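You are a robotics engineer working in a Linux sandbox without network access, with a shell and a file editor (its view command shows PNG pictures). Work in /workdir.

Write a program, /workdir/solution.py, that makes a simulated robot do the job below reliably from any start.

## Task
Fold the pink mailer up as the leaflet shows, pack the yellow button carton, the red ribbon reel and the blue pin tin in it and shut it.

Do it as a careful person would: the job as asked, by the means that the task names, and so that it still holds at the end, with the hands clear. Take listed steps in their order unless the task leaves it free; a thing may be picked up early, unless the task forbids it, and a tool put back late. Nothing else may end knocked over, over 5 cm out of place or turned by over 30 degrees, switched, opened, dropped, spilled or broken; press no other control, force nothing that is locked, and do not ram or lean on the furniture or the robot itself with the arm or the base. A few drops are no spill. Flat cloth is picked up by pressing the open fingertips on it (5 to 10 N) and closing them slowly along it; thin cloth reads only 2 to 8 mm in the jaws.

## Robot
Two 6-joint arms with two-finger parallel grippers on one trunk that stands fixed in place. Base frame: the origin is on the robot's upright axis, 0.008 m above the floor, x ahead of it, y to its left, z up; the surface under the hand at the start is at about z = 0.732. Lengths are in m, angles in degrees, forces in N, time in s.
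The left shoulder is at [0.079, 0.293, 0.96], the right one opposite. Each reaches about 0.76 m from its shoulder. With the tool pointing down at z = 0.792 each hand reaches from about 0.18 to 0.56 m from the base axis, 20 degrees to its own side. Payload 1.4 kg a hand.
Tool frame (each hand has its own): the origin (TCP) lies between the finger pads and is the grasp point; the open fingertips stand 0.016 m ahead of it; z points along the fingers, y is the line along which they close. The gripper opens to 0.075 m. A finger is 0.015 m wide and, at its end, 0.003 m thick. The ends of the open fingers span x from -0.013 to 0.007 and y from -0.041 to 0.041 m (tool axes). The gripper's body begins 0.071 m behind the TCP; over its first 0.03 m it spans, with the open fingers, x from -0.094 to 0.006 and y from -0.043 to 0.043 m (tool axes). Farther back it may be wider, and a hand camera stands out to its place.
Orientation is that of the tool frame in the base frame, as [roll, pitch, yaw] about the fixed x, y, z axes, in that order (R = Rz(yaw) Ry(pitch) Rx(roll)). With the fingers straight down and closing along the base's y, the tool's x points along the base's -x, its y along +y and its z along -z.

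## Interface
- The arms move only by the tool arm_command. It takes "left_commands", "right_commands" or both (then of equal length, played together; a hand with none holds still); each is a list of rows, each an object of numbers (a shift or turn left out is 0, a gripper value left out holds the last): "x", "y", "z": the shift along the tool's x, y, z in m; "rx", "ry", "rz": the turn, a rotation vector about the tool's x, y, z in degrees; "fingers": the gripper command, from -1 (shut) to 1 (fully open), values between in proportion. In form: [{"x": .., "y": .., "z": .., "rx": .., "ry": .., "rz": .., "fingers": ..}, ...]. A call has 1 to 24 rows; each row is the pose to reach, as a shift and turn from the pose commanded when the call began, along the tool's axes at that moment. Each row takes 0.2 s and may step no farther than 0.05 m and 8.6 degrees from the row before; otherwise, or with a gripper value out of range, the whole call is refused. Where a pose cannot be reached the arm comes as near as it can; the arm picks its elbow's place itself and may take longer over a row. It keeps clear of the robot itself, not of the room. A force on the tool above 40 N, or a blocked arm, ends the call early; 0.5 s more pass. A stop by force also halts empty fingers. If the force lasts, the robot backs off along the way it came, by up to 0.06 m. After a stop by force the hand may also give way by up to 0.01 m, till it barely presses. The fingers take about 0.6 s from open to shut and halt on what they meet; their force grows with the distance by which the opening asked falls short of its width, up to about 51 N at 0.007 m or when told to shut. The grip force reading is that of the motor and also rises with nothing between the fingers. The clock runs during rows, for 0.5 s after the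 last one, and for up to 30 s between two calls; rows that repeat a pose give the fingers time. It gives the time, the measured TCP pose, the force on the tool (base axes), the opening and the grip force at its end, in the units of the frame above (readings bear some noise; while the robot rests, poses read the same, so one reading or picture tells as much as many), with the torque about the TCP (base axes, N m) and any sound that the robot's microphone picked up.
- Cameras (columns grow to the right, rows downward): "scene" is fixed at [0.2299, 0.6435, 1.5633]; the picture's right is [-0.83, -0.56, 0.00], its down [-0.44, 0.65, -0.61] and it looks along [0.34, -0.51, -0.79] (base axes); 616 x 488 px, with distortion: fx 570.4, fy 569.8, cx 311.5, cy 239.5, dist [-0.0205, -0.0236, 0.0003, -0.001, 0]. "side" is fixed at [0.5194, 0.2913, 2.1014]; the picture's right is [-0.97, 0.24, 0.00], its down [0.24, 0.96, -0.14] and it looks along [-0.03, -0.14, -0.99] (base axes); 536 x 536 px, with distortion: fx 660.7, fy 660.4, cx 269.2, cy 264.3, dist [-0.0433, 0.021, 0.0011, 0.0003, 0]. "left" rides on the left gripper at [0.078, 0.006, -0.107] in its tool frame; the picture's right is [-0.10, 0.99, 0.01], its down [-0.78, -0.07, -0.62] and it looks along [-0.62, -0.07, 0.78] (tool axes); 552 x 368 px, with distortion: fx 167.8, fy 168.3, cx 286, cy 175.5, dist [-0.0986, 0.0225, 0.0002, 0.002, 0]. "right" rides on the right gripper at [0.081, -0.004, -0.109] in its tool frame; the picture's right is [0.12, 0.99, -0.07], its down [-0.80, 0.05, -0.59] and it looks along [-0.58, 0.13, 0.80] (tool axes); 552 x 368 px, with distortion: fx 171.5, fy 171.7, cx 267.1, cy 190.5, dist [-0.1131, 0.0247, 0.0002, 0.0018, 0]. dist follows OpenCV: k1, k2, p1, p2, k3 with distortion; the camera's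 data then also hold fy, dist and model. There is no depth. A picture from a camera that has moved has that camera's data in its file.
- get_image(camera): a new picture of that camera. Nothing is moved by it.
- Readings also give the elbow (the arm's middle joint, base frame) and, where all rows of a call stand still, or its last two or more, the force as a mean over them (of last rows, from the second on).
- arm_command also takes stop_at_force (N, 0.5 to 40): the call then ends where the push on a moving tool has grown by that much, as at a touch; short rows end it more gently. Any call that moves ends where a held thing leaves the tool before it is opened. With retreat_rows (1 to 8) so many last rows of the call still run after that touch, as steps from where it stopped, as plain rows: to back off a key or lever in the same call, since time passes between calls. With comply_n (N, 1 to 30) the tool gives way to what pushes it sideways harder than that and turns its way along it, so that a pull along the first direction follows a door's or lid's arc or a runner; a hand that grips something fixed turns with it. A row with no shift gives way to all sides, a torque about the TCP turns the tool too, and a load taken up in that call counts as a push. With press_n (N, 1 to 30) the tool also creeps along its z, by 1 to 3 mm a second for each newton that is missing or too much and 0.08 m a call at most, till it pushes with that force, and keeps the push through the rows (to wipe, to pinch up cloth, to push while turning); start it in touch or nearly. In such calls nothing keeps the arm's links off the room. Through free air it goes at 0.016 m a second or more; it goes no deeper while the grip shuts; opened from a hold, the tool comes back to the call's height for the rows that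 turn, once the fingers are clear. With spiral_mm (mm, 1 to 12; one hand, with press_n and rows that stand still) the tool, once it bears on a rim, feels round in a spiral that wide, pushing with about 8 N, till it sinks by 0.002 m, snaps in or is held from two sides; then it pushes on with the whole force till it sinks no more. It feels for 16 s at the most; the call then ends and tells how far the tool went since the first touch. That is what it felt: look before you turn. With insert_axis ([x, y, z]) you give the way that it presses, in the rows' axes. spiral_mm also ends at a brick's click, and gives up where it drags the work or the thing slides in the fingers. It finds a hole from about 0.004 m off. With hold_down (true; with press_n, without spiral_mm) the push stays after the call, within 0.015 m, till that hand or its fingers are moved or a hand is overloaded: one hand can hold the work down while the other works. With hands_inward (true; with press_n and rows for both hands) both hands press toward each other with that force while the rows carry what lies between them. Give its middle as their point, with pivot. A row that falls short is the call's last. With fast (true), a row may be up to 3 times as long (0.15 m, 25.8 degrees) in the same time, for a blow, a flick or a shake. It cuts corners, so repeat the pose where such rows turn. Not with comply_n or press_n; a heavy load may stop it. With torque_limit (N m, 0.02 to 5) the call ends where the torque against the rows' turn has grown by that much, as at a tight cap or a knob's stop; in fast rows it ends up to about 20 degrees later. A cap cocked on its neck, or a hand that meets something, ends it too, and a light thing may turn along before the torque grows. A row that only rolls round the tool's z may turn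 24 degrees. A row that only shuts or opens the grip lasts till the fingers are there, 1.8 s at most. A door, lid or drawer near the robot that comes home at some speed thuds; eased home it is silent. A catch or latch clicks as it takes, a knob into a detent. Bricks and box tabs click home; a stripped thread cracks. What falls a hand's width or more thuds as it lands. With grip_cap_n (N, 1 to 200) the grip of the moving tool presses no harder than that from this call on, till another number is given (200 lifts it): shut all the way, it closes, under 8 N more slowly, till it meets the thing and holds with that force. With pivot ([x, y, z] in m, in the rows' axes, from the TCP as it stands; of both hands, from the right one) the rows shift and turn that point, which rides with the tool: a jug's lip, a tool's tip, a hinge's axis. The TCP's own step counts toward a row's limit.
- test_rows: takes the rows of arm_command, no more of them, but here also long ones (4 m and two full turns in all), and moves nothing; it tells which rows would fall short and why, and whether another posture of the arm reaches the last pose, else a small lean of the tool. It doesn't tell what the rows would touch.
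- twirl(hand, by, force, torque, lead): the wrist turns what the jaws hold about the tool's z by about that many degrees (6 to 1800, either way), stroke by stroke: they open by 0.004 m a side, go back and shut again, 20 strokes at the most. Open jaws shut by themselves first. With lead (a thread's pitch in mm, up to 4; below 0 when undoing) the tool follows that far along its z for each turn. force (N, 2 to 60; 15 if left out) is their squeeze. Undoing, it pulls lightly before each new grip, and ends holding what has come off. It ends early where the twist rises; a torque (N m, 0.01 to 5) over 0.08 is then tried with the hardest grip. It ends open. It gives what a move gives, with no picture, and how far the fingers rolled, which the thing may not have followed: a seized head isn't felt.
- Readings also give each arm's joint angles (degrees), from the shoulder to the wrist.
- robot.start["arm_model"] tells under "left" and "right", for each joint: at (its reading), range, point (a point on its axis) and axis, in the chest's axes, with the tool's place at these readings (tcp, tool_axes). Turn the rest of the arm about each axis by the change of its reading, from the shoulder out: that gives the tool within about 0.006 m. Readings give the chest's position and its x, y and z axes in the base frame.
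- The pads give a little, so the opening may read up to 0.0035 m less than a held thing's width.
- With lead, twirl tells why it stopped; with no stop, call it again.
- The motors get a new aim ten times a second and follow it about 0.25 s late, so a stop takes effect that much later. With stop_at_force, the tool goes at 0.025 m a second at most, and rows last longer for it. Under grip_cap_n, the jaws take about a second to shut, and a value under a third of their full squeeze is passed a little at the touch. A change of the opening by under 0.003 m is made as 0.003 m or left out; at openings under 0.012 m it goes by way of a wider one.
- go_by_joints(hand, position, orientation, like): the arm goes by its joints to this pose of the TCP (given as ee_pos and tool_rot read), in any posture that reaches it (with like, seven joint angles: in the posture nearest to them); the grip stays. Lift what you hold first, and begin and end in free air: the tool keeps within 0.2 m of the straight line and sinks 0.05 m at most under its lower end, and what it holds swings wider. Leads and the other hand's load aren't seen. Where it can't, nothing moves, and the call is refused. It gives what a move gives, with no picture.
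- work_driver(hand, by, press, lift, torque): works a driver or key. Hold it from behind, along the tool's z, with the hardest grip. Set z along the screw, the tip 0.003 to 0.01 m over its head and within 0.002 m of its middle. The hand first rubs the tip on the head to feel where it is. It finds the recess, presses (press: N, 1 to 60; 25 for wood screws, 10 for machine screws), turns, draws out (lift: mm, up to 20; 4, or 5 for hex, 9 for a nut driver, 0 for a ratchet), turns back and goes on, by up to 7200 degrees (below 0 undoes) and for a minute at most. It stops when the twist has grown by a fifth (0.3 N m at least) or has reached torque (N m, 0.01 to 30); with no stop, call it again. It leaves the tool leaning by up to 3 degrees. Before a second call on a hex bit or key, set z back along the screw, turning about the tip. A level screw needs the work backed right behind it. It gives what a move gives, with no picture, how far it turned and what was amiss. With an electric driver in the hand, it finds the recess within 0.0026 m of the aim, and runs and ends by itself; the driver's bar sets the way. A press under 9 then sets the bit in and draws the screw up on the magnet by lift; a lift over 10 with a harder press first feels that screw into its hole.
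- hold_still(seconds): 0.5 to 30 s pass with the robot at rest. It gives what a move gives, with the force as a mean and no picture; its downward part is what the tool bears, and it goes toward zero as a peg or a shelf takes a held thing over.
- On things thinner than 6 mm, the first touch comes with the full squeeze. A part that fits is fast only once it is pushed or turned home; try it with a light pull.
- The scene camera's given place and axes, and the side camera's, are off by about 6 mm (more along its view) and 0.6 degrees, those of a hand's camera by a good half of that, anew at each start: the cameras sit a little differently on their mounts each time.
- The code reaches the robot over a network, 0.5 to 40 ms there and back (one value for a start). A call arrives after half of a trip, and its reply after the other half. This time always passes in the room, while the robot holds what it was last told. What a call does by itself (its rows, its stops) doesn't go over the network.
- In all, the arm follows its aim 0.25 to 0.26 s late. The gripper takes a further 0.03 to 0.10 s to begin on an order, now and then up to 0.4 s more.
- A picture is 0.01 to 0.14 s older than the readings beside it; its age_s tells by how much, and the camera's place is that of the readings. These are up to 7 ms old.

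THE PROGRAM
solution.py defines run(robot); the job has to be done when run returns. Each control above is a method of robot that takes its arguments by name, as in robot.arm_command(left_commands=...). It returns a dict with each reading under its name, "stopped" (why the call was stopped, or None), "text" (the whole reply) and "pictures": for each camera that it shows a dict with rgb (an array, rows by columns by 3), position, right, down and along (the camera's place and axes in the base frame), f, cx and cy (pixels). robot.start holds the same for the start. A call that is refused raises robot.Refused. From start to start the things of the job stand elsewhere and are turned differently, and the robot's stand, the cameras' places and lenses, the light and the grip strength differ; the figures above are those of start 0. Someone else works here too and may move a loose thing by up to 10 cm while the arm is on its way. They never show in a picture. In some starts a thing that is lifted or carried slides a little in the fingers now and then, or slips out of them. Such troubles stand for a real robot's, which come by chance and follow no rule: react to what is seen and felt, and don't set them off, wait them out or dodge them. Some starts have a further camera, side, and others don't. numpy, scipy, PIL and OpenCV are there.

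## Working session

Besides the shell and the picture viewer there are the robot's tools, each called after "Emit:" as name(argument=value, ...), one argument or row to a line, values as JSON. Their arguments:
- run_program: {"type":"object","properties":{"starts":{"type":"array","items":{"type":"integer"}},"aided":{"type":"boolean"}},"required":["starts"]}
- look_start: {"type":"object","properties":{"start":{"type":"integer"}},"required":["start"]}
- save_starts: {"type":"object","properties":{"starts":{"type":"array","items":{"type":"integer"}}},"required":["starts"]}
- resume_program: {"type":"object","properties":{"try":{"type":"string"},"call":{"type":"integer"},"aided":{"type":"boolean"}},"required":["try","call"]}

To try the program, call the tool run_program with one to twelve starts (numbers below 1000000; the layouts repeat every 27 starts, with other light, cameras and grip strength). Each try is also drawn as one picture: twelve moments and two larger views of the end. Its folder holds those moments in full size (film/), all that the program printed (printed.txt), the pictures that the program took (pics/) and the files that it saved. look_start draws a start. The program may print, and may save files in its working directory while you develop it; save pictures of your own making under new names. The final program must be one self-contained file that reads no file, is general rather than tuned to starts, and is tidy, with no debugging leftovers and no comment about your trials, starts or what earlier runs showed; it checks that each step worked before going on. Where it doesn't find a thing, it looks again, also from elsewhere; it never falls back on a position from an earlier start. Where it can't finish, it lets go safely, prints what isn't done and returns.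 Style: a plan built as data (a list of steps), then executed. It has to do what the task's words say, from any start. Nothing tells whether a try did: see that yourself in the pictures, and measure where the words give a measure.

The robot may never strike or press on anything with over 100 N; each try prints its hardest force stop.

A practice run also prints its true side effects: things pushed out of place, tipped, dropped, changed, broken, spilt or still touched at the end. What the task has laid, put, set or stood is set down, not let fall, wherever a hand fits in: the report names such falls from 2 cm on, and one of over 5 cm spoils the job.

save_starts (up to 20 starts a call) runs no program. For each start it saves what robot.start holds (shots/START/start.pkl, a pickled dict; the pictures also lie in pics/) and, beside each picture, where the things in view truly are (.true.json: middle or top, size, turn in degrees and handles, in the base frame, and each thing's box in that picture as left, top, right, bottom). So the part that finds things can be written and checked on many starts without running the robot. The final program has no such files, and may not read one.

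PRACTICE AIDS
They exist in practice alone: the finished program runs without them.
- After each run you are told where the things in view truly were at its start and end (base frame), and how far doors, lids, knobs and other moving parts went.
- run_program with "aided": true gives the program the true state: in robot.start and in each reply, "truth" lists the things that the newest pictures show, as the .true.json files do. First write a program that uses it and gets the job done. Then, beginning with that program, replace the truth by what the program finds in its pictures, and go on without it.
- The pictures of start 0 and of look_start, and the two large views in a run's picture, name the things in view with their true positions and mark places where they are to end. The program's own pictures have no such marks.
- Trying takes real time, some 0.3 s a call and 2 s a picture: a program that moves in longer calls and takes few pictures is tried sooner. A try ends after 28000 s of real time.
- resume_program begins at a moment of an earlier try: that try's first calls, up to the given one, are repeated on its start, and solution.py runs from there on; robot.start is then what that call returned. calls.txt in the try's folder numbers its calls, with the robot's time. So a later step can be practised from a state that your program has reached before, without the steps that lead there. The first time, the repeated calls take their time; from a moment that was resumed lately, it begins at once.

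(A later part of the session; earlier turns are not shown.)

```bash
cd /workdir && cat src/g_survey.py src/h_walls.py
```

```text
from f_job import *


# ---------------------------------------------------------------- getting to know the place

FIRST_GUESS = Mailer(np.array([400., 130., 740.]), 0)

# Poses like those of the work, from which a hand's camera sights the blank: u, v, w, yaw, pitch, lean.
SIGHTS = [(0, 130, 190, 0, 0, 0), (-10, 90, 110, 0, 25, 0), (0, 140, 95, 0, 20, 38),
          (-50, 120, 100, 55, 10, 30), (60, 110, 100, 60, -5, 30), (20, 80, 130, 70, 25, 50),
          (90, 40, 150, 0, 25, 40), (30, 20, 100, 0, 0, 35), (-30, 20, 130, -90, -15, 25),
          (-50, 40, 100, -90, 0, 8), (60, 90, 100, -90, 5, 0), (50, 100, 110, -70, 45, 0),
          (40, 60, 170, -90, 50, 50), (0, 0, 120, -90, 10, 55), (-60, 30, 95, -90, 20, 35),
          (-20, 150, 130, -45, 10, 10)]
FAR_SIGHTS = {'left': [],
              'right': [(150, 260, 120, -30, 35, 0), (60, 330, 100, 50, 20, 0), (0, 300, 130, 0, 10, 0)]}


def find_blank(job):
    """Finds the flat blank. From here on it is the measure of the room, and of the colours."""
    views = [job.view(name, (4, 10) if name in HANDS else (.6, 8)) for name in job.poses]
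    guess = scan_place(FIRST_GUESS, views, 180, 66)
    mailer, quality, _ = fit(guess, views, np.r_[30, 30, 10, np.zeros(16)], (40, 30, 20, 12, 8, 4, 2))
    if quality < .5:
        job.frame = FIRST_GUESS
        raise Trouble('the blank is not in sight')
    job.mailer = job.frame = mailer
    points = mailer.place(BLANK.panel_at(BLANK.inside), BLANK.inside)
    for name, view in zip(job.poses, views):
        colour, plain = view.colours(points)
        if plain.sum() > 15:
            job.casts[name] = .7 * (np.median(colour[plain], axis=0) - (.25, .08, 0)) * (1, 1, 0)


def sight(job, name, slack):
    """A view with its camera's pose taken from the blank, and how firm that is; None if in doubt."""
    view = job.view(name, slack)
    _, quality, firm = fit(job.mailer, [view], np.zeros(19), (40, 28, 18, 10, 6, 4, 2, 2))
    return view, firm if quality > .6 else None


def calibrate(job):
    """Learns where the hands and all cameras truly are, and where the table is free."""
    find_blank(job)
    blank, views = job.mailer, []
    job.frame = Mailer(np.clip(blank.origin, (370, 60, 0), (410, 120, np.inf)), 0)
    for hand in reversed(job.hands.values()):
        hand.swing(PARK.but((0, 50, 60)))
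    for side, hand in job.hands.items():
        sights, poses = [], SIGHTS + FAR_SIGHTS[side]
        for pose in poses:
            hand.swing(Way(pose[:3], leaning(*pose[3:]), 75))
            view, firm = sight(job, side, (4, 20))
            if firm is not None:
                doubt = np.linalg.inv(firm + .01 * np.eye(6)) + np.diag(np.repeat([.18, .7], 3) ** 2)
                weights = np.linalg.cholesky(np.linalg.inv(doubt)).T
                sights.append((hand.readings, hand.running, view.axes, view.eye, weights))
                views.append(view)
                hand.calibrate(sights)
        if len(sights) < len(poses) / 2 or hand.calibrate(sights) > 2:
            raise Trouble(f'what the {side} camera saw does not agree')
        hand.swing(PARK.but((0, 50, 60)))
    for name in job.poses.keys() - HANDS:
        view, firm = sight(job, name, (.8, 12))
        job.poses[name] = view.axes, view.eye
        if firm is None:
            del job.poses[name]
    job.table, job.frame = Table(blank, views), blank
    job.check(4)


class Table:
    """Maps of how far each place is from the table's front edge, and from the things that stand on it."""
    CELL, CORNER, SIZE = 6, np.array([100, -450]), (130, 190)

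    def __init__(self, blank, views):
        cells = np.indices(self.SIZE).reshape(2, -1).T * self.CELL + self.CORNER
        points = np.c_[cells, np.full(len(cells), blank.origin[2])]
        under = BLANK.panel_at((points - blank.origin) @ rot(Z, blank.yaw)) < 255
        colour, plain = map(np.array, zip(*(view.colours(points) for view in views)))
        hue = np.ma.median(np.ma.array(colour[..., :2], mask=np.dstack([~plain] * 2)), axis=0).filled(1)
        usual = np.median(hue[self.grown(under, 4).ravel() & ~under], axis=0)
        bare = (norm(hue - usual, axis=1) < .2) & (hue @ usual > .62 * usual @ usual)
        bare = self.grown(~self.grown(~bare, 1), 1)
        solid = self.grown(~self.grown(self.grown(under, 1) | bare, 1), 2)
        _, parts = cv2.connectedComponents(np.uint8(~solid))
        free = self.grown(parts == self.at(parts, blank.origin), 1)
        hull = cv2.convexHull(cv2.findNonZero(np.uint8(free & bare)))
        top = cv2.fillConvexPoly(np.zeros(self.SIZE, np.uint8), hull, 1)
        x, y = cells.T.reshape(2, *self.SIZE)
        beside = abs(y[0] - blank.origin[1]) < 200
        self.to_edge = x - np.polyval(np.polyfit(y[0, beside], x[top.argmax(0), 0][beside], 1), y)
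        self.to_things = self.depth(free | (self.to_edge < 20))

    def grown(self, cells, count):
        return cv2.dilate(np.uint8(cells).reshape(self.SIZE), np.ones((3, 3)), iterations=count) > 0

    def depth(self, cells):
        """How far inside the cells each place is; below 0 outside them."""
        inside, outside = (cv2.distanceTransform(np.uint8(part), cv2.DIST_L2, 5) for part in (cells, ~cells))
        return self.CELL * (inside - outside - cells + .5)

    def at(self, cells, points):
        index = np.clip((points[..., :2] - self.CORNER) / self.CELL + .5, 0, np.subtract(self.SIZE, 1))
        return cells[tuple(np.moveaxis(index.astype(int), -1, 0))]

    def best_spot(self, mailer, needs):
        """Where the mailer stands on the table, clear of all else, and meets the needs best."""
        shape = replace(mailer, origin=0 * Z, yaw=0).balls()[:, :3]
        base, shape = shape[(abs(shape) < (125, 95, 3)).all(1)], shape[shape[:, 2] < 80]
        room = np.array(needs.room)

        def gaps(chart, points, spot):
            return self.at(chart, points @ rot(Z, spot[2]).T + spot)

        def cost(spot):
            x, y, yaw = spot
            halfway = np.add(spot, (*mailer.origin[:2], mailer.yaw)) / 2
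            clear = gaps(self.to_things, shape, spot).min()
            lacks = np.r_[(20 - clear) / 4, 6 - clear, (6 - gaps(self.to_things, shape, halfway).min()) / 2,
                          (4 - gaps(self.to_edge, base, spot).min()) / 2, (needs.least_x - x) / 2,
                          (room[:, 2] - gaps(self.to_things, room, spot)) / 6]
            return norm(np.r_[(x - 385) / 10, (y - needs.y) / 30, (yaw - y / 25) / 3, np.maximum(lacks, 0)])

        x, y, yaw = min(product(range(350, 471, 6), range(0, 281, 7), range(-12, 28, 3)), key=cost)
        return replace(mailer, origin=np.array([x, y, mailer.origin[2]]), yaw=yaw)


@dataclass
class Needs:
    """What a stage of the work asks of the mailer's place: the least x, the best y, and circles
    (u, v, radius) that the hands need free."""
    least_x: float
    y: float
    room: list


FOR_FRONT_WALL = Needs(382, 90, [(0, 160, 60)])
FOR_BACK_WALL = Needs(350, 90, [(-59, 200, 60), (100, -205, 25)])
FOR_EARS = Needs(370, 90, [(245, 180, 65), (-35, 230, 72), (85, 230, 72)])
FOR_SIDE_WALL = {'right': Needs(376, 100, [(-12, -235, 40), (-59, 200, 70)]),
                 'left': Needs(376, 130, [(-90, 310, 65), (20, 310, 65), (-59, -170, 30)])}
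FOR_PACKING = Needs(376, 20, [(-45, -80, 65), (45, -80, 70), (0, 200, 80),
                              *((u, -160, 20) for u in (110, 160, 210, 260))])


def reaching(hand, place):
    """Shut fingertips at a place in the mailer's frame, leaning as that distance asks."""
    tip = hand.job.frame.origin + hand.frame @ place
    x, y, _ = tip - hand.pivots[0]
    pitch = interp(np.hypot(x, y), (180, 380, 670), (-18, 10, 44))
    return hand.from_room(tip, rot(Z, np.degrees(np.arctan2(y, x))) @ leaning(0, pitch, 0))


def slide_blank(job):
    """Slides the blank to the best spot with a fingertip on each side flap."""
    blank, hands = job.mailer, job.hands.values()
    spot = job.spot = job.table.best_spot(blank, FOR_FRONT_WALL)

    def both(height, push=0):
        job.play({hand: hand.track([reaching(hand, (0, 135, height)).but(force=-push * Z)]) for hand in hands})

    if blank.apart(spot) < 25:
        return
    for hand in hands:
        hand.swing(reaching(hand, (0, 135, 35)))
    job.check()
    both(0)
    both(0, 7)
    ways = {hand: [] for hand in hands}
    for share in np.linspace(0, 1, int(blank.apart(spot) / 20) + 2):
        job.frame = Mailer(blank.origin + share * (spot.origin - blank.origin),
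                           blank.yaw + share * (spot.yaw - blank.yaw))
        for hand in hands:
            ways[hand].append(hand.in_room(reaching(hand, (0, 135, 0))))
    for hand in hands:
        path = [hand.from_room(*pose) for pose in ways[hand]]
        ways[hand] = [b.but(force=2.8 * unit(b.place - a.place) - 7 * Z) for a, b in zip(path, path[1:])]
    job.play({hand: hand.track(ways[hand], speed=35) for hand in hands})
    both(0)
    both(40)
    job.mailer = spot
    job.look()
    if job.mailer.apart(spot) > 25:
        return 'the blank did not slide all the way'
from g_survey import *


# ---------------------------------------------------------------- holding the mailer

ON_BASE = Way((30, 15, 1), leaning(0, 0, 35))
ON_FLAP = Way((0, 128, 1), leaning(0, 10, 38))
ON_BACK = Way((100, 50, 1), leaning(-90, 10, 38))
ON_RIDGE = Way((-10, 87, 67), leaning(55, 18, 7))
CLAMP = Way((-59, 38, 30), leaning(-90, 0, 43))


def hold(hand, way):
    """Holds the mailer down with the fingertips, or by its front wall; with None, lets go of it."""
    if way is ON_FLAP and hand.job.mailer.folds[f'{hand.side} outer'] > 80:
        way = ON_RIDGE
    if hand.holding is way:
        return
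    if hand.holding:
        hand.let_go()
        hand.job.look()
    if way in (ON_BASE, ON_FLAP, ON_BACK, ON_RIDGE):
        hand.swing(way.back(70))
        hand.job.check()
        hand.go(way.back(15), speed=120)
        hand.press(way, 20)
    elif way:
        around = way.but((-6, 0, 0), gap=50)
        hand.swing(around.back(50).but(40 * Z))
        hand.job.check()
        hand.go(around, speed=80)
        hand.go(way.but(gap=12), way, grip=25)
        if not 1 < hand.width < 8:
            raise Trouble('the front wall is not between the fingers')
        hand.press(way, 12)
        hand.job.expect({'front': 90})
    if way:
        hand.holding = way
        hand.job.check(25)


def make_room(hand, needs):
    """The other hand moves the mailer by its front wall to where the next stage goes best."""
    job = hand.job
    job.mailer = job.frame = job.spot = job.table.best_spot(job.mailer, needs)
    hand.other.go(CLAMP.but(Z), speed=40, spin=15)
    job.look()


# ---------------------------------------------------------------- front wall, back wall and ears

SETTING_TIME = 5    # a crease takes its set while it is held overfolded


def lift_front(hand):
    """One finger stands inside the front crease while the other hooks the flat wall's edge up."""
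    def at(height, tilt=-4.5, gap=75, push=0, twist=0):
        axes = rot(Y, tilt) @ leaning(-90, 0, 8)
        return one_finger(np.array([-52, v, height]), axes, gap, -X, -push * Z, twist * Y)

    v = -50 if hand.job.frame.origin[1] > 150 else 50
    hand.swing(at(48))
    hand.job.check()
    hand.go(at(22))
    hand.creep(at(1))
    hand.running = 0 * hand.running
    hand.go(*(at(0, push=24 * share, twist=-.45 * share) for share in (.2, .55, 1)), keep=True)
    hand.go(at(0, gap=66, push=24, twist=-.45).but(gap=54), keep=True, grip=15)
    hand.go(*(at(1 + tilt / 25, tilt, 66 - tilt / 15, 24 - tilt / 8, .3).but(gap=54)
              for tilt in (8, 18, 28, 38)), keep=True, speed=200, spin=50)
    if hand.width > 56:
        hand.job.wait(2)
    hand.go(at(2, 22, 62, 10).but(gap=54), at(2, 22, 75, 3), at(25, 22), at(60, 0), speed=60)
    hand.job.expect({'front': 0})
    hand.job.look('front')


def fold_front(hand):
    """Gets a finger under the front wall's lifted edge and sweeps the wall well past upright."""
    def at(u, w, gap=68, force=0 * Z):
        return one_finger(np.array([u, 25, w]), leaning(-90, 20, 30), gap, X, force)

    def on_wall(radius, angle, inward=0, push=0, deep=0):
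        u, _, w = -59 * X + rot(Y, angle) @ (-radius, 0, -1) + deep * np.array([.34, 0, -.94])
        return at(u, w, 40, rot(Y, angle) @ (inward, 0, push))

    hand.swing(at(-130, 50))
    hand.go(at(-130, 20), at(-128, 4))
    hand.follow([on_wall(62, angle, 2, 2.5, 13) for angle in range(22, 71, 12)]
                + [on_wall(48, angle, 0, 4) for angle in range(85, 131, 15)])
    hand.follow([on_wall(48, 142, 0, 5)], within=2.5)
    hand.job.wait(SETTING_TIME)
    hand.go(*(on_wall(48, angle) for angle in (130, 110, 90)), at(-75, 46), at(-80, 90), speed=70)
    hand.park()
    hand.job.expect({'front': 82})
    hand.job.look('front')


def lift_back(hand):
    """Pins the back wall while the other hand raises the base, so that the crease takes a set."""
    def raised(angle, pull=0):
        return CLAMP.turned(angle / 4 * Y, -59 * X).but(118 * (X - rot(Y, angle) @ X), force=pull * rot(Y, angle) @ Z)

    clamp = hand.other
    clamp.go(CLAMP, raised(hand.job.mailer.folds['back']), grip=45)
    hold(hand, ON_BACK)
    clamp.go(*(raised(angle, 1.5) for angle in range(10, 71, 10)), speed=70)
    hand.job.wait(SETTING_TIME)
    clamp.go(*(raised(angle) for angle in (58, 47, 36)), speed=70)
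    hand.let_go()
    clamp.go(*(raised(angle) for angle in (22, 10)))
    clamp.press(CLAMP, 12)
    hand.job.expect({'back': 33, 'lid': 0})
    hand.job.look('back')


def behind_lid(angle, radius, v=58, push=0, above=0):
    """A fingertip behind the back wall or the lid, while these stand at the given angle."""
    place = 59 * X + rot(Y, -angle) @ (radius, v, above + interp(angle, (20, 90), (-25, -3)))
    return Way(place, leaning(0, interp(angle, (20, 100), (25, 0)), 42), 0, push * rot(Y, -angle) @ Z)


def fold_back(hand):
    """Raises the back wall by the lid, and overfolds it from near its crease."""
    hand.job.look('back')
    now = hand.job.mailer.folds['back'] - 3
    hand.swing(behind_lid(now, 196, 98, above=70))
    hand.go(behind_lid(now, 196, 98), behind_lid(now, 196),
            *(behind_lid(angle, 206 - angle / 3, push=1.2) for angle in range(30, 91, 10) if angle > now),
            speed=80)
    hand.go(behind_lid(102, 165, 58, 1.5), behind_lid(115, 120, 58, 2), behind_lid(122, 80, 50, 3), speed=60)
    hand.go(behind_lid(130, 56, 30, 3))
    hand.follow([behind_lid(142, 55, 30, 5.5)], limit=18, within=4)
    hand.job.wait(6 * SETTING_TIME)
    hand.go(behind_lid(128, 55, 30), behind_lid(118, 90, 50), behind_lid(108, 150), behind_lid(95, 175),
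            behind_lid(76, 175), behind_lid(70, 190, 190), speed=80)
    hand.park()
    hand.job.expect({'back': 84, 'lid': 0, 'left back ear': -10, 'right back ear': 0})
    hand.job.look('back')


def fold_ear(hand, wall):
    """Sweeps an ear inward round its upright crease."""
    rear = 1 if wall == 'back' else -1

    def at(angle, push=0):
        swung = rot(Z, rear * angle)
        place = (61 * rear, 90, interp(angle, (0, 90), (14, 18))) + swung @ (3.5 * rear, 42, 0)
        pitch = interp(angle, (0, 70, 150), (-8, 4, 22) if wall == 'back' else (12, 4, -1))
        return Way(place, leaning(interp(angle, (0, 120), (55, 70)), pitch, 30), 0, -push * rear * swung @ X)

    behind = at(0).but(24 * rear * X, axes=at(0).axes @ rot(Z, 5 + 5 * rear))
    hand.swing(Way((0, 170, 80), leaning(50, 10, 24)))
    hand.go(Way((70 * rear, 166, 62), leaning(45, 0, 26)), behind.but((0, 26, 20)), behind, speed=90)
    hand.follow([at(angle, 1.1) for angle in range(0, 101, 20)], limit=9)
    hand.follow([at(angle, 1) for angle in (120, 138, 150)], limit=9, within=3)
    hand.job.wait(SETTING_TIME)
    hand.go(*(at(angle) for angle in (135, 115, 95, 80)), at(80).but((-5, 60, 40)), speed=70)
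    hand.park()
    hand.job.expect({f'{hand.side} {wall} ear': 88})
    hand.job.look(wall, f'{hand.side} {wall} ear')


# ---------------------------------------------------------------- the side walls

def straighten_back(hand):
    """A back wall that leans lifts its ears into the roll's way; a push on the lid sets it upright."""
    now = hand.job.mailer.folds['back'] - 7
    hand.swing(behind_lid(now, 195, 170))
    hand.go(behind_lid(now, 195), behind_lid(85, 195, push=.5), behind_lid(98, 195, push=.5),
            behind_lid(98, 195, push=.5), behind_lid(76, 195), behind_lid(76, 195, 170), speed=70)
    hand.park()
    hand.job.expect({'back': 84})
    hand.job.look()


def under_flap(outer, bend, push=0):
    """A finger behind the inner wall, with the outer wall raised and the inner one bent so far."""
    def toward(angle):
        return rot(X, angle) @ Y

    inner = outer + bend
    ridge = (-12, 93.3, 0) + 63.1 * toward(outer) + 6.6 * toward(outer + bend / 2)
    axes = leaning(0, 24, interp(inner, (60, 130, 200, 250), (40, 25, 15, 0)))
    at_edge = ridge + 60 * toward(inner) + 22 * axes[:, 2] * (0, 1, 1) - 9 * toward(140)
    on_face = ridge + 40 * toward(inner) - interp(inner, (150, 220), (4.5, 1.5)) * toward(inner + 90)
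    place = np.maximum(at_edge + ramp(inner, 50, 80) * (on_face - at_edge), (-99, 0, 3))
    gap = interp(inner, (110, 170), (0, 72)) if inner < 190 else 95 - place[1] + interp(inner, (190, 230), (14, 0))
    return one_finger(place, axes, gap, Y, push * toward(inner + 90))


def raise_flat_side(hand):
    """The other hand tips the mailer sideways, so that a finger gets under the flap."""
    low = under_flap(10, 8)
    hand.swing(low.but((0, 30, 50)))
    hand.other.go(CLAMP.turned(-8 * X, 100 * Y), speed=30, spin=10)
    hand.go(low.but((0, 28, 8)), low)
    hand.other.go(CLAMP, speed=30, spin=10)
    hand.other.press(CLAMP, 12)
    stages = (16, 16), (24, 24), (35, 30), (50, 34), (65, 36), (80, 40), (90, 48), (90, 65), (90, 80), (90, 95)
    hand.follow([under_flap(*stage, 1.5) for stage in stages], grip=45)


def raise_curled_side(hand):
    """A flap that has been rolled and has sprung back is raised by its outer wall."""
    def at(angle, push=0):
        lean, gap = (interp(angle, (50, 90), span) for span in ((42, 17), (72, 52)))
        place = (-12, 93.3, 0) + rot(X, angle) @ (0, 55, -3)
        return one_finger(place, leaning(0, 24, lean), gap, -Y, push * rot(X, angle) @ Z)

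    now = hand.job.mailer.folds[f'{hand.side} outer']
    hand.swing(at(now - 14).but((0, 30, 55)))
    hand.go(at(now - 14).but((0, 20, 5)), at(now - 14))
    hand.follow([at(angle, 2) for angle in np.linspace(now, 90, 5)], grip=45)


def roll_side(hand):
    """Raises a side wall, rolls its inner half over the ears and works the tabs into their slots."""
    job, (outer, top, inner) = hand.job, (f'{hand.side} {part}' for part in ('outer', 'top', 'inner'))

    def pinch(lean=0, twist=0, push=0, gap=0):
        return Way((-8, 89.4 - .27 * lean, 32), leaning(0, 23.5, lean), gap, -push * Z, twist * X)

    def rolled(effort, share=1):
        return pinch(-min(effort, 9 + 5 * share), share * interp(effort, (0, 4, 24), (.6, 1.2, 2.4)), share * 12)

    def twist_in():
        """Twists ever harder, till a little past the clicks. Gives the last effort."""
        effort, last = 0, 20
        with suppress(OutOfReach):
            hand.go(rolled(0))
            while effort < last:
                clicked = job.clicks > 1
                hand.go(rolled(effort + 2), spin=10)
                effort += 2
                if job.clicks > 1 and not clicked:
                    last = effort + 4
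        return effort

    if job.mailer.folds[outer] > 80:
        if job.clicks > 1:
            return None
        hand.swing(pinch(gap=50).but(60 * Z))
        hand.go(pinch(gap=50))
    else:
        if 'back' in job.loose:
            straighten_back(hand)
        (raise_flat_side if job.mailer.folds[outer] < 20 else raise_curled_side)(hand)
        job.clicks = 0
        hand.follow([under_flap(90, bend, 1.5) for bend in (110, 125, 140, 152)])
    hand.go(pinch(), pinch(), pinch(), grip=35)
    for rock in 8, 12, 15:
        hand.go(pinch(0, 0, 4), pinch())
        if hand.width > 11.5:
            hand.go(pinch(rock, -rock / 10), pinch(rock, -rock / 10))
            hand.go(pinch())
        effort = twist_in()
        if job.clicks > 1:
            break
    job.wait(SETTING_TIME)
    for share in .65, .35, .1:
        hand.go(rolled(effort - 3, share), grip=35 * share)
    hand.go(rolled(effort - 3, 0).but(gap=36), pinch(gap=36), pinch(gap=36).but(60 * Z), speed=80, grip=35)
    hand.park()
    job.expect(dict(zip((outer, top, inner), (90, 85, 95) if job.clicks > 1 else (52, 40, 72))))
    job.look(outer)
    return None if job.clicks > 1 else 'the tabs did not click'


def lock_side(hand):
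    """Presses on a side wall's ridge, so that its tabs are right home."""
    job, side = hand.job, hand.side
    hand.swing(ON_RIDGE.but(18 * Z))
    hand.creep(ON_RIDGE)
    for push in (12, 22, 28):
        hand.go(ON_RIDGE.but(-2 * Z, force=-push * Z), keep=True)
    hand.go(ON_RIDGE.but(force=-15 * Z), ON_RIDGE, ON_RIDGE.but(40 * Z))
    hand.park()
    job.settle({'front': 89, 'back': 88, f'{side} outer': 90, f'{side} top': 93, f'{side} inner': 87,
                f'{side} front ear': 90, f'{side} back ear': 90})
    job.look(f'{side} outer')
```

```bash
cd /workdir && cat src/i_packing.py src/j_lid.py src/z_plan.py
```

```text
from h_walls import *


# ---------------------------------------------------------------- the things to pack

THICKNESS, BOARD = 16, 9
HOVER = 85      # the height at which a held thing clears the walls
ASIDE = 225     # the v at which the hand clears the lid
LOOK_IN = Way((-15, -45, 110), leaning(-90, 8, 0))


@dataclass(eq=False)
class Thing:
    """tint: how much a colour is its own. berth: u, v, and the hand's pitch and lean there."""
    name: str
    size: tuple
    tint: callable
    berth: tuple

    @property
    def round(self):
        return self.size[0] == self.size[1]


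THINGS = [
    Thing('yellow button carton', (75, 49), lambda red, blue: ramp(-blue - 2 * abs(red - .03), .08, .35),
          (2, 52, 34, -10)),
    Thing('red ribbon reel', (46, 46), lambda red, blue: ramp(red + np.minimum(blue, 0), .35, .6),
          (24, -51, 39, 10)),
    Thing('blue pin tin', (46, 46), lambda red, blue: ramp(np.minimum(2.5 * blue, blue - red), .08, .35),
          (-14, -10, 26, 0))]


@dataclass
class Sighting:
    """How well a thing's outline fits, and where in the room its top is."""
    thing: Thing
    score: float
    top: np.ndarray
    yaw: float

    def balls(self):
        ring = np.array([rot(Z, angle) @ X for angle in range(0, 360, 15)])
        if not self.thing.round:
            ring /= 1.2 * abs(ring).max(1)[:, None]
        ring = ring * (*np.divide(self.thing.size, 2) - 4, 0) @ rot(Z, self.yaw).T
        return np.c_[self.top - 7 * Z + np.r_[ring, ring[::3] / 2], np.full(32, 8)]


def match(mailer, thing, views, middle, cell, count, scales, yaws):
    """Where the thing's outline fits its colour best, on a grid round the middle."""
    def grid(count):
        return cell * np.moveaxis(np.mgrid[-count:count + 1, -count:count + 1, :1][..., 0], 0, -1)

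    points, total, weight = (middle + grid(count)).reshape(-1, 3), 0, .03
    for view in views:
        colour, plain = view.colours(points)
        plain &= mailer.first_hit(view.eye, points, 1) < 0
        sharp = plain * (view.picture['f'] / norm(points - view.eye, axis=1)) ** 2
        total, weight = total + sharp * thing.tint(colour[:, 0], colour[:, 1]), weight + sharp
    chart = cv2.morphologyEx((total / weight).reshape(2 * count + 1, -1), cv2.MORPH_CLOSE,
                             cv2.getStructuringElement(cv2.MORPH_ELLIPSE, (12 // cell | 1,) * 2))
    found = []
    for size, yaw in product(np.outer(scales, thing.size), [0] if thing.round else yaws):
        near = (grid(54 // cell) @ rot(Z, yaw))[..., :2]
        beyond = norm(near, axis=-1) - size[0] / 2 if thing.round else (abs(near) - size / 2).max(-1)
        inside = ramp(beyond, cell / 2, -cell / 2)
        rim, around = inside * (beyond > -10), (1 - inside) * (beyond < 7)
        scores = cv2.filter2D(chart, -1, rim / rim.sum() - around / around.sum(), borderType=cv2.BORDER_CONSTANT)
        found.append(Sighting(thing, scores.max(), points[scores.argmax()], yaw))
    return max(found, key=lambda sighting: sighting.score)


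def spot(job, thing, views):
    """Finds a thing on the table, on the board or in the mailer; None if it is not to be seen."""
    found = []
    for height in job.mailer.origin[2] + THICKNESS + np.array([0, BOARD - HALF_CARD]):
        rough = match(job.mailer, thing, views, (470, -70, height), 4, 89, [1], range(0, 180, 15))
        found.append(match(job.mailer, thing, views, rough.top, 1, 60, (.9, .97, 1.04, 1.11),
                           rough.yaw + np.arange(-12, 13, 3)))
    low, high = found
    on_board = job.table.at(job.table.to_things, high.top) < 0 or high.score > low.score + .03
    best = high if on_board and not job.mailer.holds(low.top) else low
    return best if best.score > .33 else None


def take_stock(job):
    views = job.look()
    return {thing: seen for thing in THINGS if (seen := spot(job, thing, views))}


def seek(hand, thing):
    """Looks for the things, from elsewhere too till this one is seen."""
    for lookout in None, PARK.but((60, 90, 0), gap=75), LOOK_IN, PARK.but((-20, 160, 20)):
        if lookout:
            hand.swing(lookout)
        if thing in (stock := take_stock(hand.job)):
            return stock
    raise Trouble(f'the {thing.name} is not in sight')


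def gripping(bottom, heading, pitch, lean, gap):
    """Jaws on both sides of a thing, with the fingers' lowest corner just above what it lies on."""
    axes = rot(Z, heading) @ leaning(0, pitch, lean)
    corner = max(-7 * axes[2, 0], 13 * axes[2, 0]) + 15 * abs(axes[2, 1])
    return Way(bottom + 3 * axes[:, 2] * (1, 1, 0) + (2 + corner) * Z, axes, gap)


def plan_grasp(hand, stock, thing):
    """The best grip that the arm can come down to without touching anything else; None if there is none."""
    job, seen = hand.job, stock[thing]
    bottom = (seen.top - THICKNESS * Z - job.frame.origin) @ hand.frame
    tall = np.vstack([TRUNK + (0, 0, 0, 18), job.mailer.balls() + (0, 0, 0, 3 if job.mailer.holds(seen.top) else 12)])
    balls = np.vstack([tall] + [other.balls() for other in stock.values() if other is not seen])
    along = (hand.sign * (seen.yaw - job.frame.yaw)) % 180
    headings, leans = (range(-120, 61, 15), [0]) if thing.round else ((along, along - 180), (0, -8, 8))
    options = []
    for heading, pitch, lean in product(headings, range(-10, 55, 8), leans):
        centred = gripping(bottom, heading, pitch, lean, 72)
        angles, miss = hand.posture(centred)
        above = [hand.solve(*hand.in_room(centred.but(height * Z)), angles) for height in (30, 60, HOVER)]
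        if max(miss, above[-1][1]) > 1 or min(clearance(hand.rods(q, 72), tall) for q, _ in above) < 0:
            continue
        for offset in 0, -6, 6:
            grasp = centred.but(offset * centred.axes[:, 1] * (1, 1, 0))
            room = clearance(hand.rods(hand.solve(*hand.in_room(grasp), angles)[0], 72), balls)
            cost = (abs(pitch - thing.berth[2] + 2) + 2 * abs(lean) + 3 * abs(offset) + 4 * max(0, 8 - room)
                    + abs(angles[5]) / 10 + 40 * miss)
            if room > -3:
                options.append((cost, grasp))
    return min(options, key=lambda option: option[0], default=(0, None))[1]


def approach(hand, way):
    """To a pose above a thing; from the side where that is behind the lid."""
    u, v, _ = way.place
    if u > 59 and norm(hand.here().place - way.place) > 60:
        hand.swing(way.but(max(0, ASIDE - v) * Y))
    hand.swing(way)


def nudge(hand, stock, thing, berth):
    """Drags and turns a thing that cannot be gripped where it lies, with the fingertips on its top."""
    seen = stock[thing]
    top = (seen.top - hand.job.frame.origin) @ hand.frame

    def frees(by, shift):
        moved = replace(seen, top=seen.top + .7 * hand.frame @ shift, yaw=seen.yaw + .8 * hand.sign * by)
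        return plan_grasp(hand, {**stock, thing: moved}, thing)

    if hand.job.mailer.holds(seen.top):
        start = Way(top + 3 * Z, leaning(0, 31 + top[0] / 3, -top[1] / 5), 16)
        by, shift = 0, (berth - top) * (1, 1, 0)
    else:
        moves = product([0] if thing.round else (0, 25, -25, 55, -55), 14 * np.array([0 * X, X, -X, Y, -Y]))
        by, shift = next((move for move in moves if frees(*move)), (0, 25 * unit(((0, ASIDE, 0) - top) * (1, 1, 0))))
        start = reaching(hand, top).but(gap=30).turned(-by / 2 * Z, top)
    approach(hand, start.but(70 * Z))
    hand.go(start.but(15 * Z))
    hand.creep(start)
    hand.follow([start.turned(s * by * Z, top).but(s * shift - 2 * Z, force=-6 * Z + 2 * unit(s * shift))
                 for s in (0, .35, .7, 1)], limit=15, within=4)
    hand.go(hand.here().but(2 * Z), hand.here().but(70 * Z))


def pack(hand, thing):
    """Takes a thing from wherever it lies and sets it down on its berth in the mailer."""
    job, (u, v, pitch, lean) = hand.job, thing.berth
    berth = np.array([u, v, 0])

    def settled():
        middle, rim = ((points - job.frame.origin) @ hand.frame
                       for points in (stock[thing].top, stock[thing].balls()[:, :3]))
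        under_lid = (rim[:, 0] < -44) | (rim[:, 0] < 15) & (abs(rim[:, 1]) > 74)
        return norm((middle - berth)[:2]) < 14 and not under_lid.any()

    def carry(*ways):
        hand.go(*ways, speed=90, spin=45)
        if hand.width < width - 12:
            raise Trouble(f'the {thing.name} has slipped out of the fingers')

    stock = seek(hand, thing)
    for _ in range(4):
        if settled():
            hand.park()
            return None
        grasp = plan_grasp(hand, stock, thing)
        if not grasp:
            nudge(hand, stock, thing, berth)
            return f'the {thing.name} had to be moved first'
        if norm(hand.here().place - grasp.place - HOVER * Z) < 20:
            break
        approach(hand, grasp.but(HOVER * Z))
        stock = seek(hand, thing)
    hand.go(grasp.but(HOVER * Z), grasp.but(24 * Z), speed=90, spin=50)
    hand.creep(grasp)
    if hand.lag > 9:
        raise Trouble(f'the fingers do not get down beside the {thing.name}')
    held = grasp.but(gap=0)
    hand.go(held, held, keep=True, grip=9)
    width = hand.width
    if not 33 < width < 62:
        raise Trouble(f'the {thing.name} is not between the fingers')
    down = gripping(np.clip(berth, width / 2 - 75, 75 - width / 2), 0, pitch, lean, 0)
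    lifted = held.but(HOVER * Z)
    aside = lifted.but(max(0, ASIDE - held.place[1]) * (held.place[0] > 59) * Y)
    route = [lifted, aside, Way((-20, aside.place[1], 100), down.axes), down.but((-10, 0, HOVER))]
    behind = [hand.in_room(held)]
    try:
        for way in route:
            carry(way)
            behind.insert(0, hand.in_room(way))
        job.look()
        carry(route[-1], down.but(42 * Z))
        hand.creep(down.but(19 * Z))
        hand.go(down, keep=True, speed=30)
    except Trouble:
        carry(*(hand.from_room(*pose) for pose in behind))
        raise
    free = down.but(gap=width + 9)
    hand.go(free, free, keep=True)
    hand.go(free.but(30 * Z), free.but((-10, 0, 95), gap=20), speed=80, grip=45)
    hand.swing(LOOK_IN)
    stock = seek(hand, thing)
    hand.park()
    return None if settled() else f'the {thing.name} is not where it belongs'
from i_packing import *


# ---------------------------------------------------------------- the lid

HINGE = np.array([59, 5, 63.2])
POST = Way((-14, 30, 150), leaning(-90, 15, 34))


def along(angle):
    """The direction of a panel that has come so far from upright toward the front."""
    return rot(Y, -angle) @ Z


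def fold_wing(hand):
    """Sweeps a wing of the upright lid inward, well past square."""
    def at(angle, push=0):
        swung = rot(Z, angle)
        place = (interp(angle, (0, 12, 60, 100, 150), (61, 51, 49, 60, 67)), 82, 115) + swung @ (3, 37, 0)
        axes = leaning(interp(angle, (0, 120), (55, 70)), interp(angle, (0, 70, 150), (-15, -5, 35)), 52)
        return Way(place, axes, 0, -push * swung @ X)

    hand.swing(at(0).but((20, 45, 20)))
    hand.go(at(0).but(20 * X), speed=90)
    hand.follow([at(0)] + [at(angle, 2.8) for angle in (12, 26, 40, 55, 70, 85, 100)], within=8)
    hand.follow([at(angle, 2.5) for angle in (115, 130, 142, 154)], within=4)
    hand.job.wait(SETTING_TIME)
    hand.go(*(at(angle) for angle in (135, 115, 95, 80)), at(80).but((0, 60, 10)), speed=70)
    hand.park()
    hand.job.expect({f'{hand.side} wing': 88})
    hand.job.look(f'{hand.side} wing')


def bend_tuck(hand):
    """Takes the tuck flap by its faces and rolls it toward the front."""
    def at(lid, tuck, gap=0, twist=0):
        place = HINGE + 51 * Y + 114.6 * along(lid - 1) + 23 * along(lid + tuck - 1)
        return Way(place, leaning(-90, lid + tuck, 56), gap, torque=-twist * Y)

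    now = hand.job.mailer.folds['lid'], hand.job.mailer.folds['tuck']
    hand.swing(at(*now, 40).back(75))
    hand.go(at(*now, 40), speed=80)
    hand.go(at(*now, 12), at(*now), grip=35)
    if not 1 < hand.width < 8:
        raise Trouble('the tuck flap is not between the fingers')
    hand.go(*(at(*stage, twist=.2) for stage in np.linspace(now, (-26, 106), 6)[1:]), spin=45)
    hand.job.wait(2 * SETTING_TIME)
    hand.go(at(-14, 86), at(-3, 68), at(-3, 68, 24), at(-3, 68, 24).back(75), speed=80, spin=50)
    hand.park()
    hand.job.expect({'lid': -4, 'tuck': 59})
    hand.job.look('lid', 'tuck')


def straddle(lid, tuck, on_tuck=0, on_lid=0, gap=None):
    """One finger outside the tuck flap, the other on the lid's back."""
    pitch, inward = max(-8, lid - 32), along(lid + 90)
    reach = 114.6 * along(lid) + 40 * along(lid + tuck) - HALF_CARD * along(lid + tuck + 90)
    gap = gap or (reach @ inward + HALF_CARD) / (along(pitch + 90) @ inward)
    return one_finger(HINGE + reach, leaning(-90, pitch, 45), gap, X, on_tuck * along(lid + tuck + 90) + on_lid * inward)


def lower_lid(hand):
    """Bends the tuck flap past square against the other hand, and brings the lid down with it held so."""
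    job, other = hand.job, hand.other
    lid, tuck = job.mailer.folds['lid'], job.mailer.folds['tuck']
    over = straddle(lid, tuck, gap=65)
    other.swing(POST.but((-40, 90, 20)))
    hand.swing(over.but((0, 90, 35)))
    job.check()
    other.go(POST.but(-30 * X), POST, speed=90)
    hand.go(over.but(30 * Z), over.but(8 * Z), speed=80)
    stages = (4, tuck + 4, 1), (7, 75, 2.5), (6, 86, 3.5), (6, 96, 4)
    hand.follow([straddle(*stage, gap=65) for stage in stages], grip=25)
    other.go(POST.but(-30 * X), POST.but((-40, 150, 0)), speed=120)
    hand.follow([straddle(angle, interp(angle, (10, 40, 70), (106, 112, 112)), 3, 2.5) for angle in range(10, 71, 10)])


def shut_lid(hand):
    """Brings the lid down and presses it home."""
    def on_lid(lid, pitch, gap, push, radius=78):
        place = HINGE + radius * along(lid) - HALF_CARD * along(lid + 90)
        return one_finger(place, leaning(-90, pitch, 45), gap, -X, push * along(lid + 90))

    job = hand.job
    if job.mailer.folds['lid'] < 64:
        lower_lid(hand)
        hand.go(on_lid(73, 22, 50, 3), on_lid(75, 8, 58, 3), on_lid(78, 5, 72, 3), keep=True)
    else:
        hand.swing(on_lid(50, 3, 72, 0).but(30 * Z))
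    for stage in (84, 3, 72, 4, 86), (91, 3, 72, 6, 92), (91, 3, 72, 12, 92):
        hand.go(on_lid(*stage))
    job.wait(2 * SETTING_TIME)
    hand.go(*(on_lid(angle, 3, 72, 0, 92) for angle in (90, 80, 60, 40)), on_lid(40, 3, 72, 0, 92).but((0, 90, 40)))
    hand.other.park()
    hand.park()
    job.wait(SETTING_TIME)
    job.expect({'lid': 91, 'tuck': 89})
    job.look('lid')
from j_lid import *


# ---------------------------------------------------------------- the plan

@dataclass
class Step:
    """what: in words. hold: how the other hand holds the mailer. goal: fold -> its least angle."""
    what: str
    action: callable
    side: str = None
    details: tuple = ()
    hold: Way = None
    goal: dict = field(default_factory=dict)
    tries: int = 4


def side_steps(side):
    folded = {f'{side} outer': 80}
    return [Step(f'make room for the {side} wall', make_room, side, (FOR_SIDE_WALL[side],), CLAMP),
            Step(f'roll the {side} wall over', roll_side, side, hold=CLAMP, goal=folded),
            Step(f'lock the {side} wall', lock_side, side, hold=CLAMP, goal=folded)]


PLAN = [
    Step('find the mailer', calibrate),
    Step('slide the blank within reach', slide_blank, tries=5),
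    Step('lift the front wall off the table', lift_front, 'left', goal={'front': 10}, tries=14),
    Step('fold the front wall up', fold_front, 'right', hold=ON_BASE, goal={'front': 70}),
    Step('make room for the back wall', make_room, 'right', (FOR_BACK_WALL,), CLAMP),
    Step('lift the back wall off the table', lift_back, 'right', hold=CLAMP, goal={'back': 15}),
    Step('make room for the ears', make_room, 'right', (FOR_EARS,), CLAMP),
    Step('fold the back wall up', fold_back, 'left', hold=ON_FLAP, goal={'back': 70}),
    *(Step(f'fold the {side} {wall} ear in', fold_ear, side, (wall,), ON_FLAP, {f'{side} {wall} ear': 72})
      for side in HANDS for wall in ('back', 'front')),
    *side_steps('right'),
    *side_steps('left'),
    Step('move the box between the arms', make_room, 'left', (FOR_PACKING,), CLAMP),
    *(Step(f'pack the {thing.name}', pack, 'right', (thing,), tries=8) for thing in THINGS),
    *(Step(f'see that the {thing.name} still lies right', pack, 'right', (thing,)) for thing in THINGS[:-1]),
    *(Step(f'fold the {side} lid wing in', fold_wing, side, hold=CLAMP, goal={f'{side} wing': 76})
      for side in reversed(HANDS)),
    Step('bend the tuck flap', bend_tuck, 'left', hold=CLAMP, goal={'tuck': 45}),
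    Step('shut the lid', shut_lid, 'right', goal={'lid': 86}),
]
FOLDS = list(dict.fromkeys(name for step in PLAN for name in step.goal))
MENDABLE = fold_front, fold_back, fold_ear, roll_side, fold_wing, bend_tuck


def shortfall(job, step, leeway=0):
    """What is amiss with the step's folds, in words; None if nothing is."""
    for name, least in step.goal.items():
        if job.mailer.folds[name] < least - leeway:
            return f'the {name} crease stands at {job.mailer.folds[name]:.0f} degrees'
    return None


def attempt(job, step):
    if not step.side:
        return step.action(job)
    hand = job.hands[step.side]
    if step.hold is not ON_FLAP:
        hold(hand, None)
    hold(hand.other, step.hold)
    hold(hand, None)
    if not step.hold:
        hand.other.park()
    job.loose |= set(step.goal)
    return step.action(hand, *step.details) or shortfall(job, step)


def clear_hands(job):
    for hand in sorted(job.hands.values(), key=lambda hand: hand.holding is not None):
        with suppress(Trouble):
            hand.let_go()


def repairs(job, done):
    """The steps to do again: those whose folds have come undone, and the placing of a shifted mailer."""
    again = [step for step in done if step.action in MENDABLE and shortfall(job, step, 18)]
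    if job.spot and job.mailer.apart(job.spot) > 50:
        again += [step for step in done if step.action in (slide_blank, make_room)][-1:]
    return again if job.spot and job.mailer.folds['lid'] < 20 else []


def carry_out(job, step, done=()):
    """Tries a step till it is seen to have worked. Gives what was amiss last, or None."""
    for _ in range(step.tries):
        try:
            amiss = attempt(job, step)
        except Trouble as trouble:
            amiss = str(trouble)
            clear_hands(job)
        if not amiss:
            return None
        print(f'{step.what}: {amiss}')
        if job.spot:
            with suppress(Trouble):
                job.look(*(name for name in FOLDS if name in job.loose))
        if any(carry_out(job, repair) for repair in repairs(job, done)):
            break
    return amiss


def run(robot):
    job = Job(robot)
    for number, step in enumerate(PLAN):
        if carry_out(job, step, PLAN[:number]):
            clear_hands(job)
            print('Not done:', '; '.join(left.what for left in PLAN[number:]))
            return
    print('The mailer is folded, packed and shut.')
```

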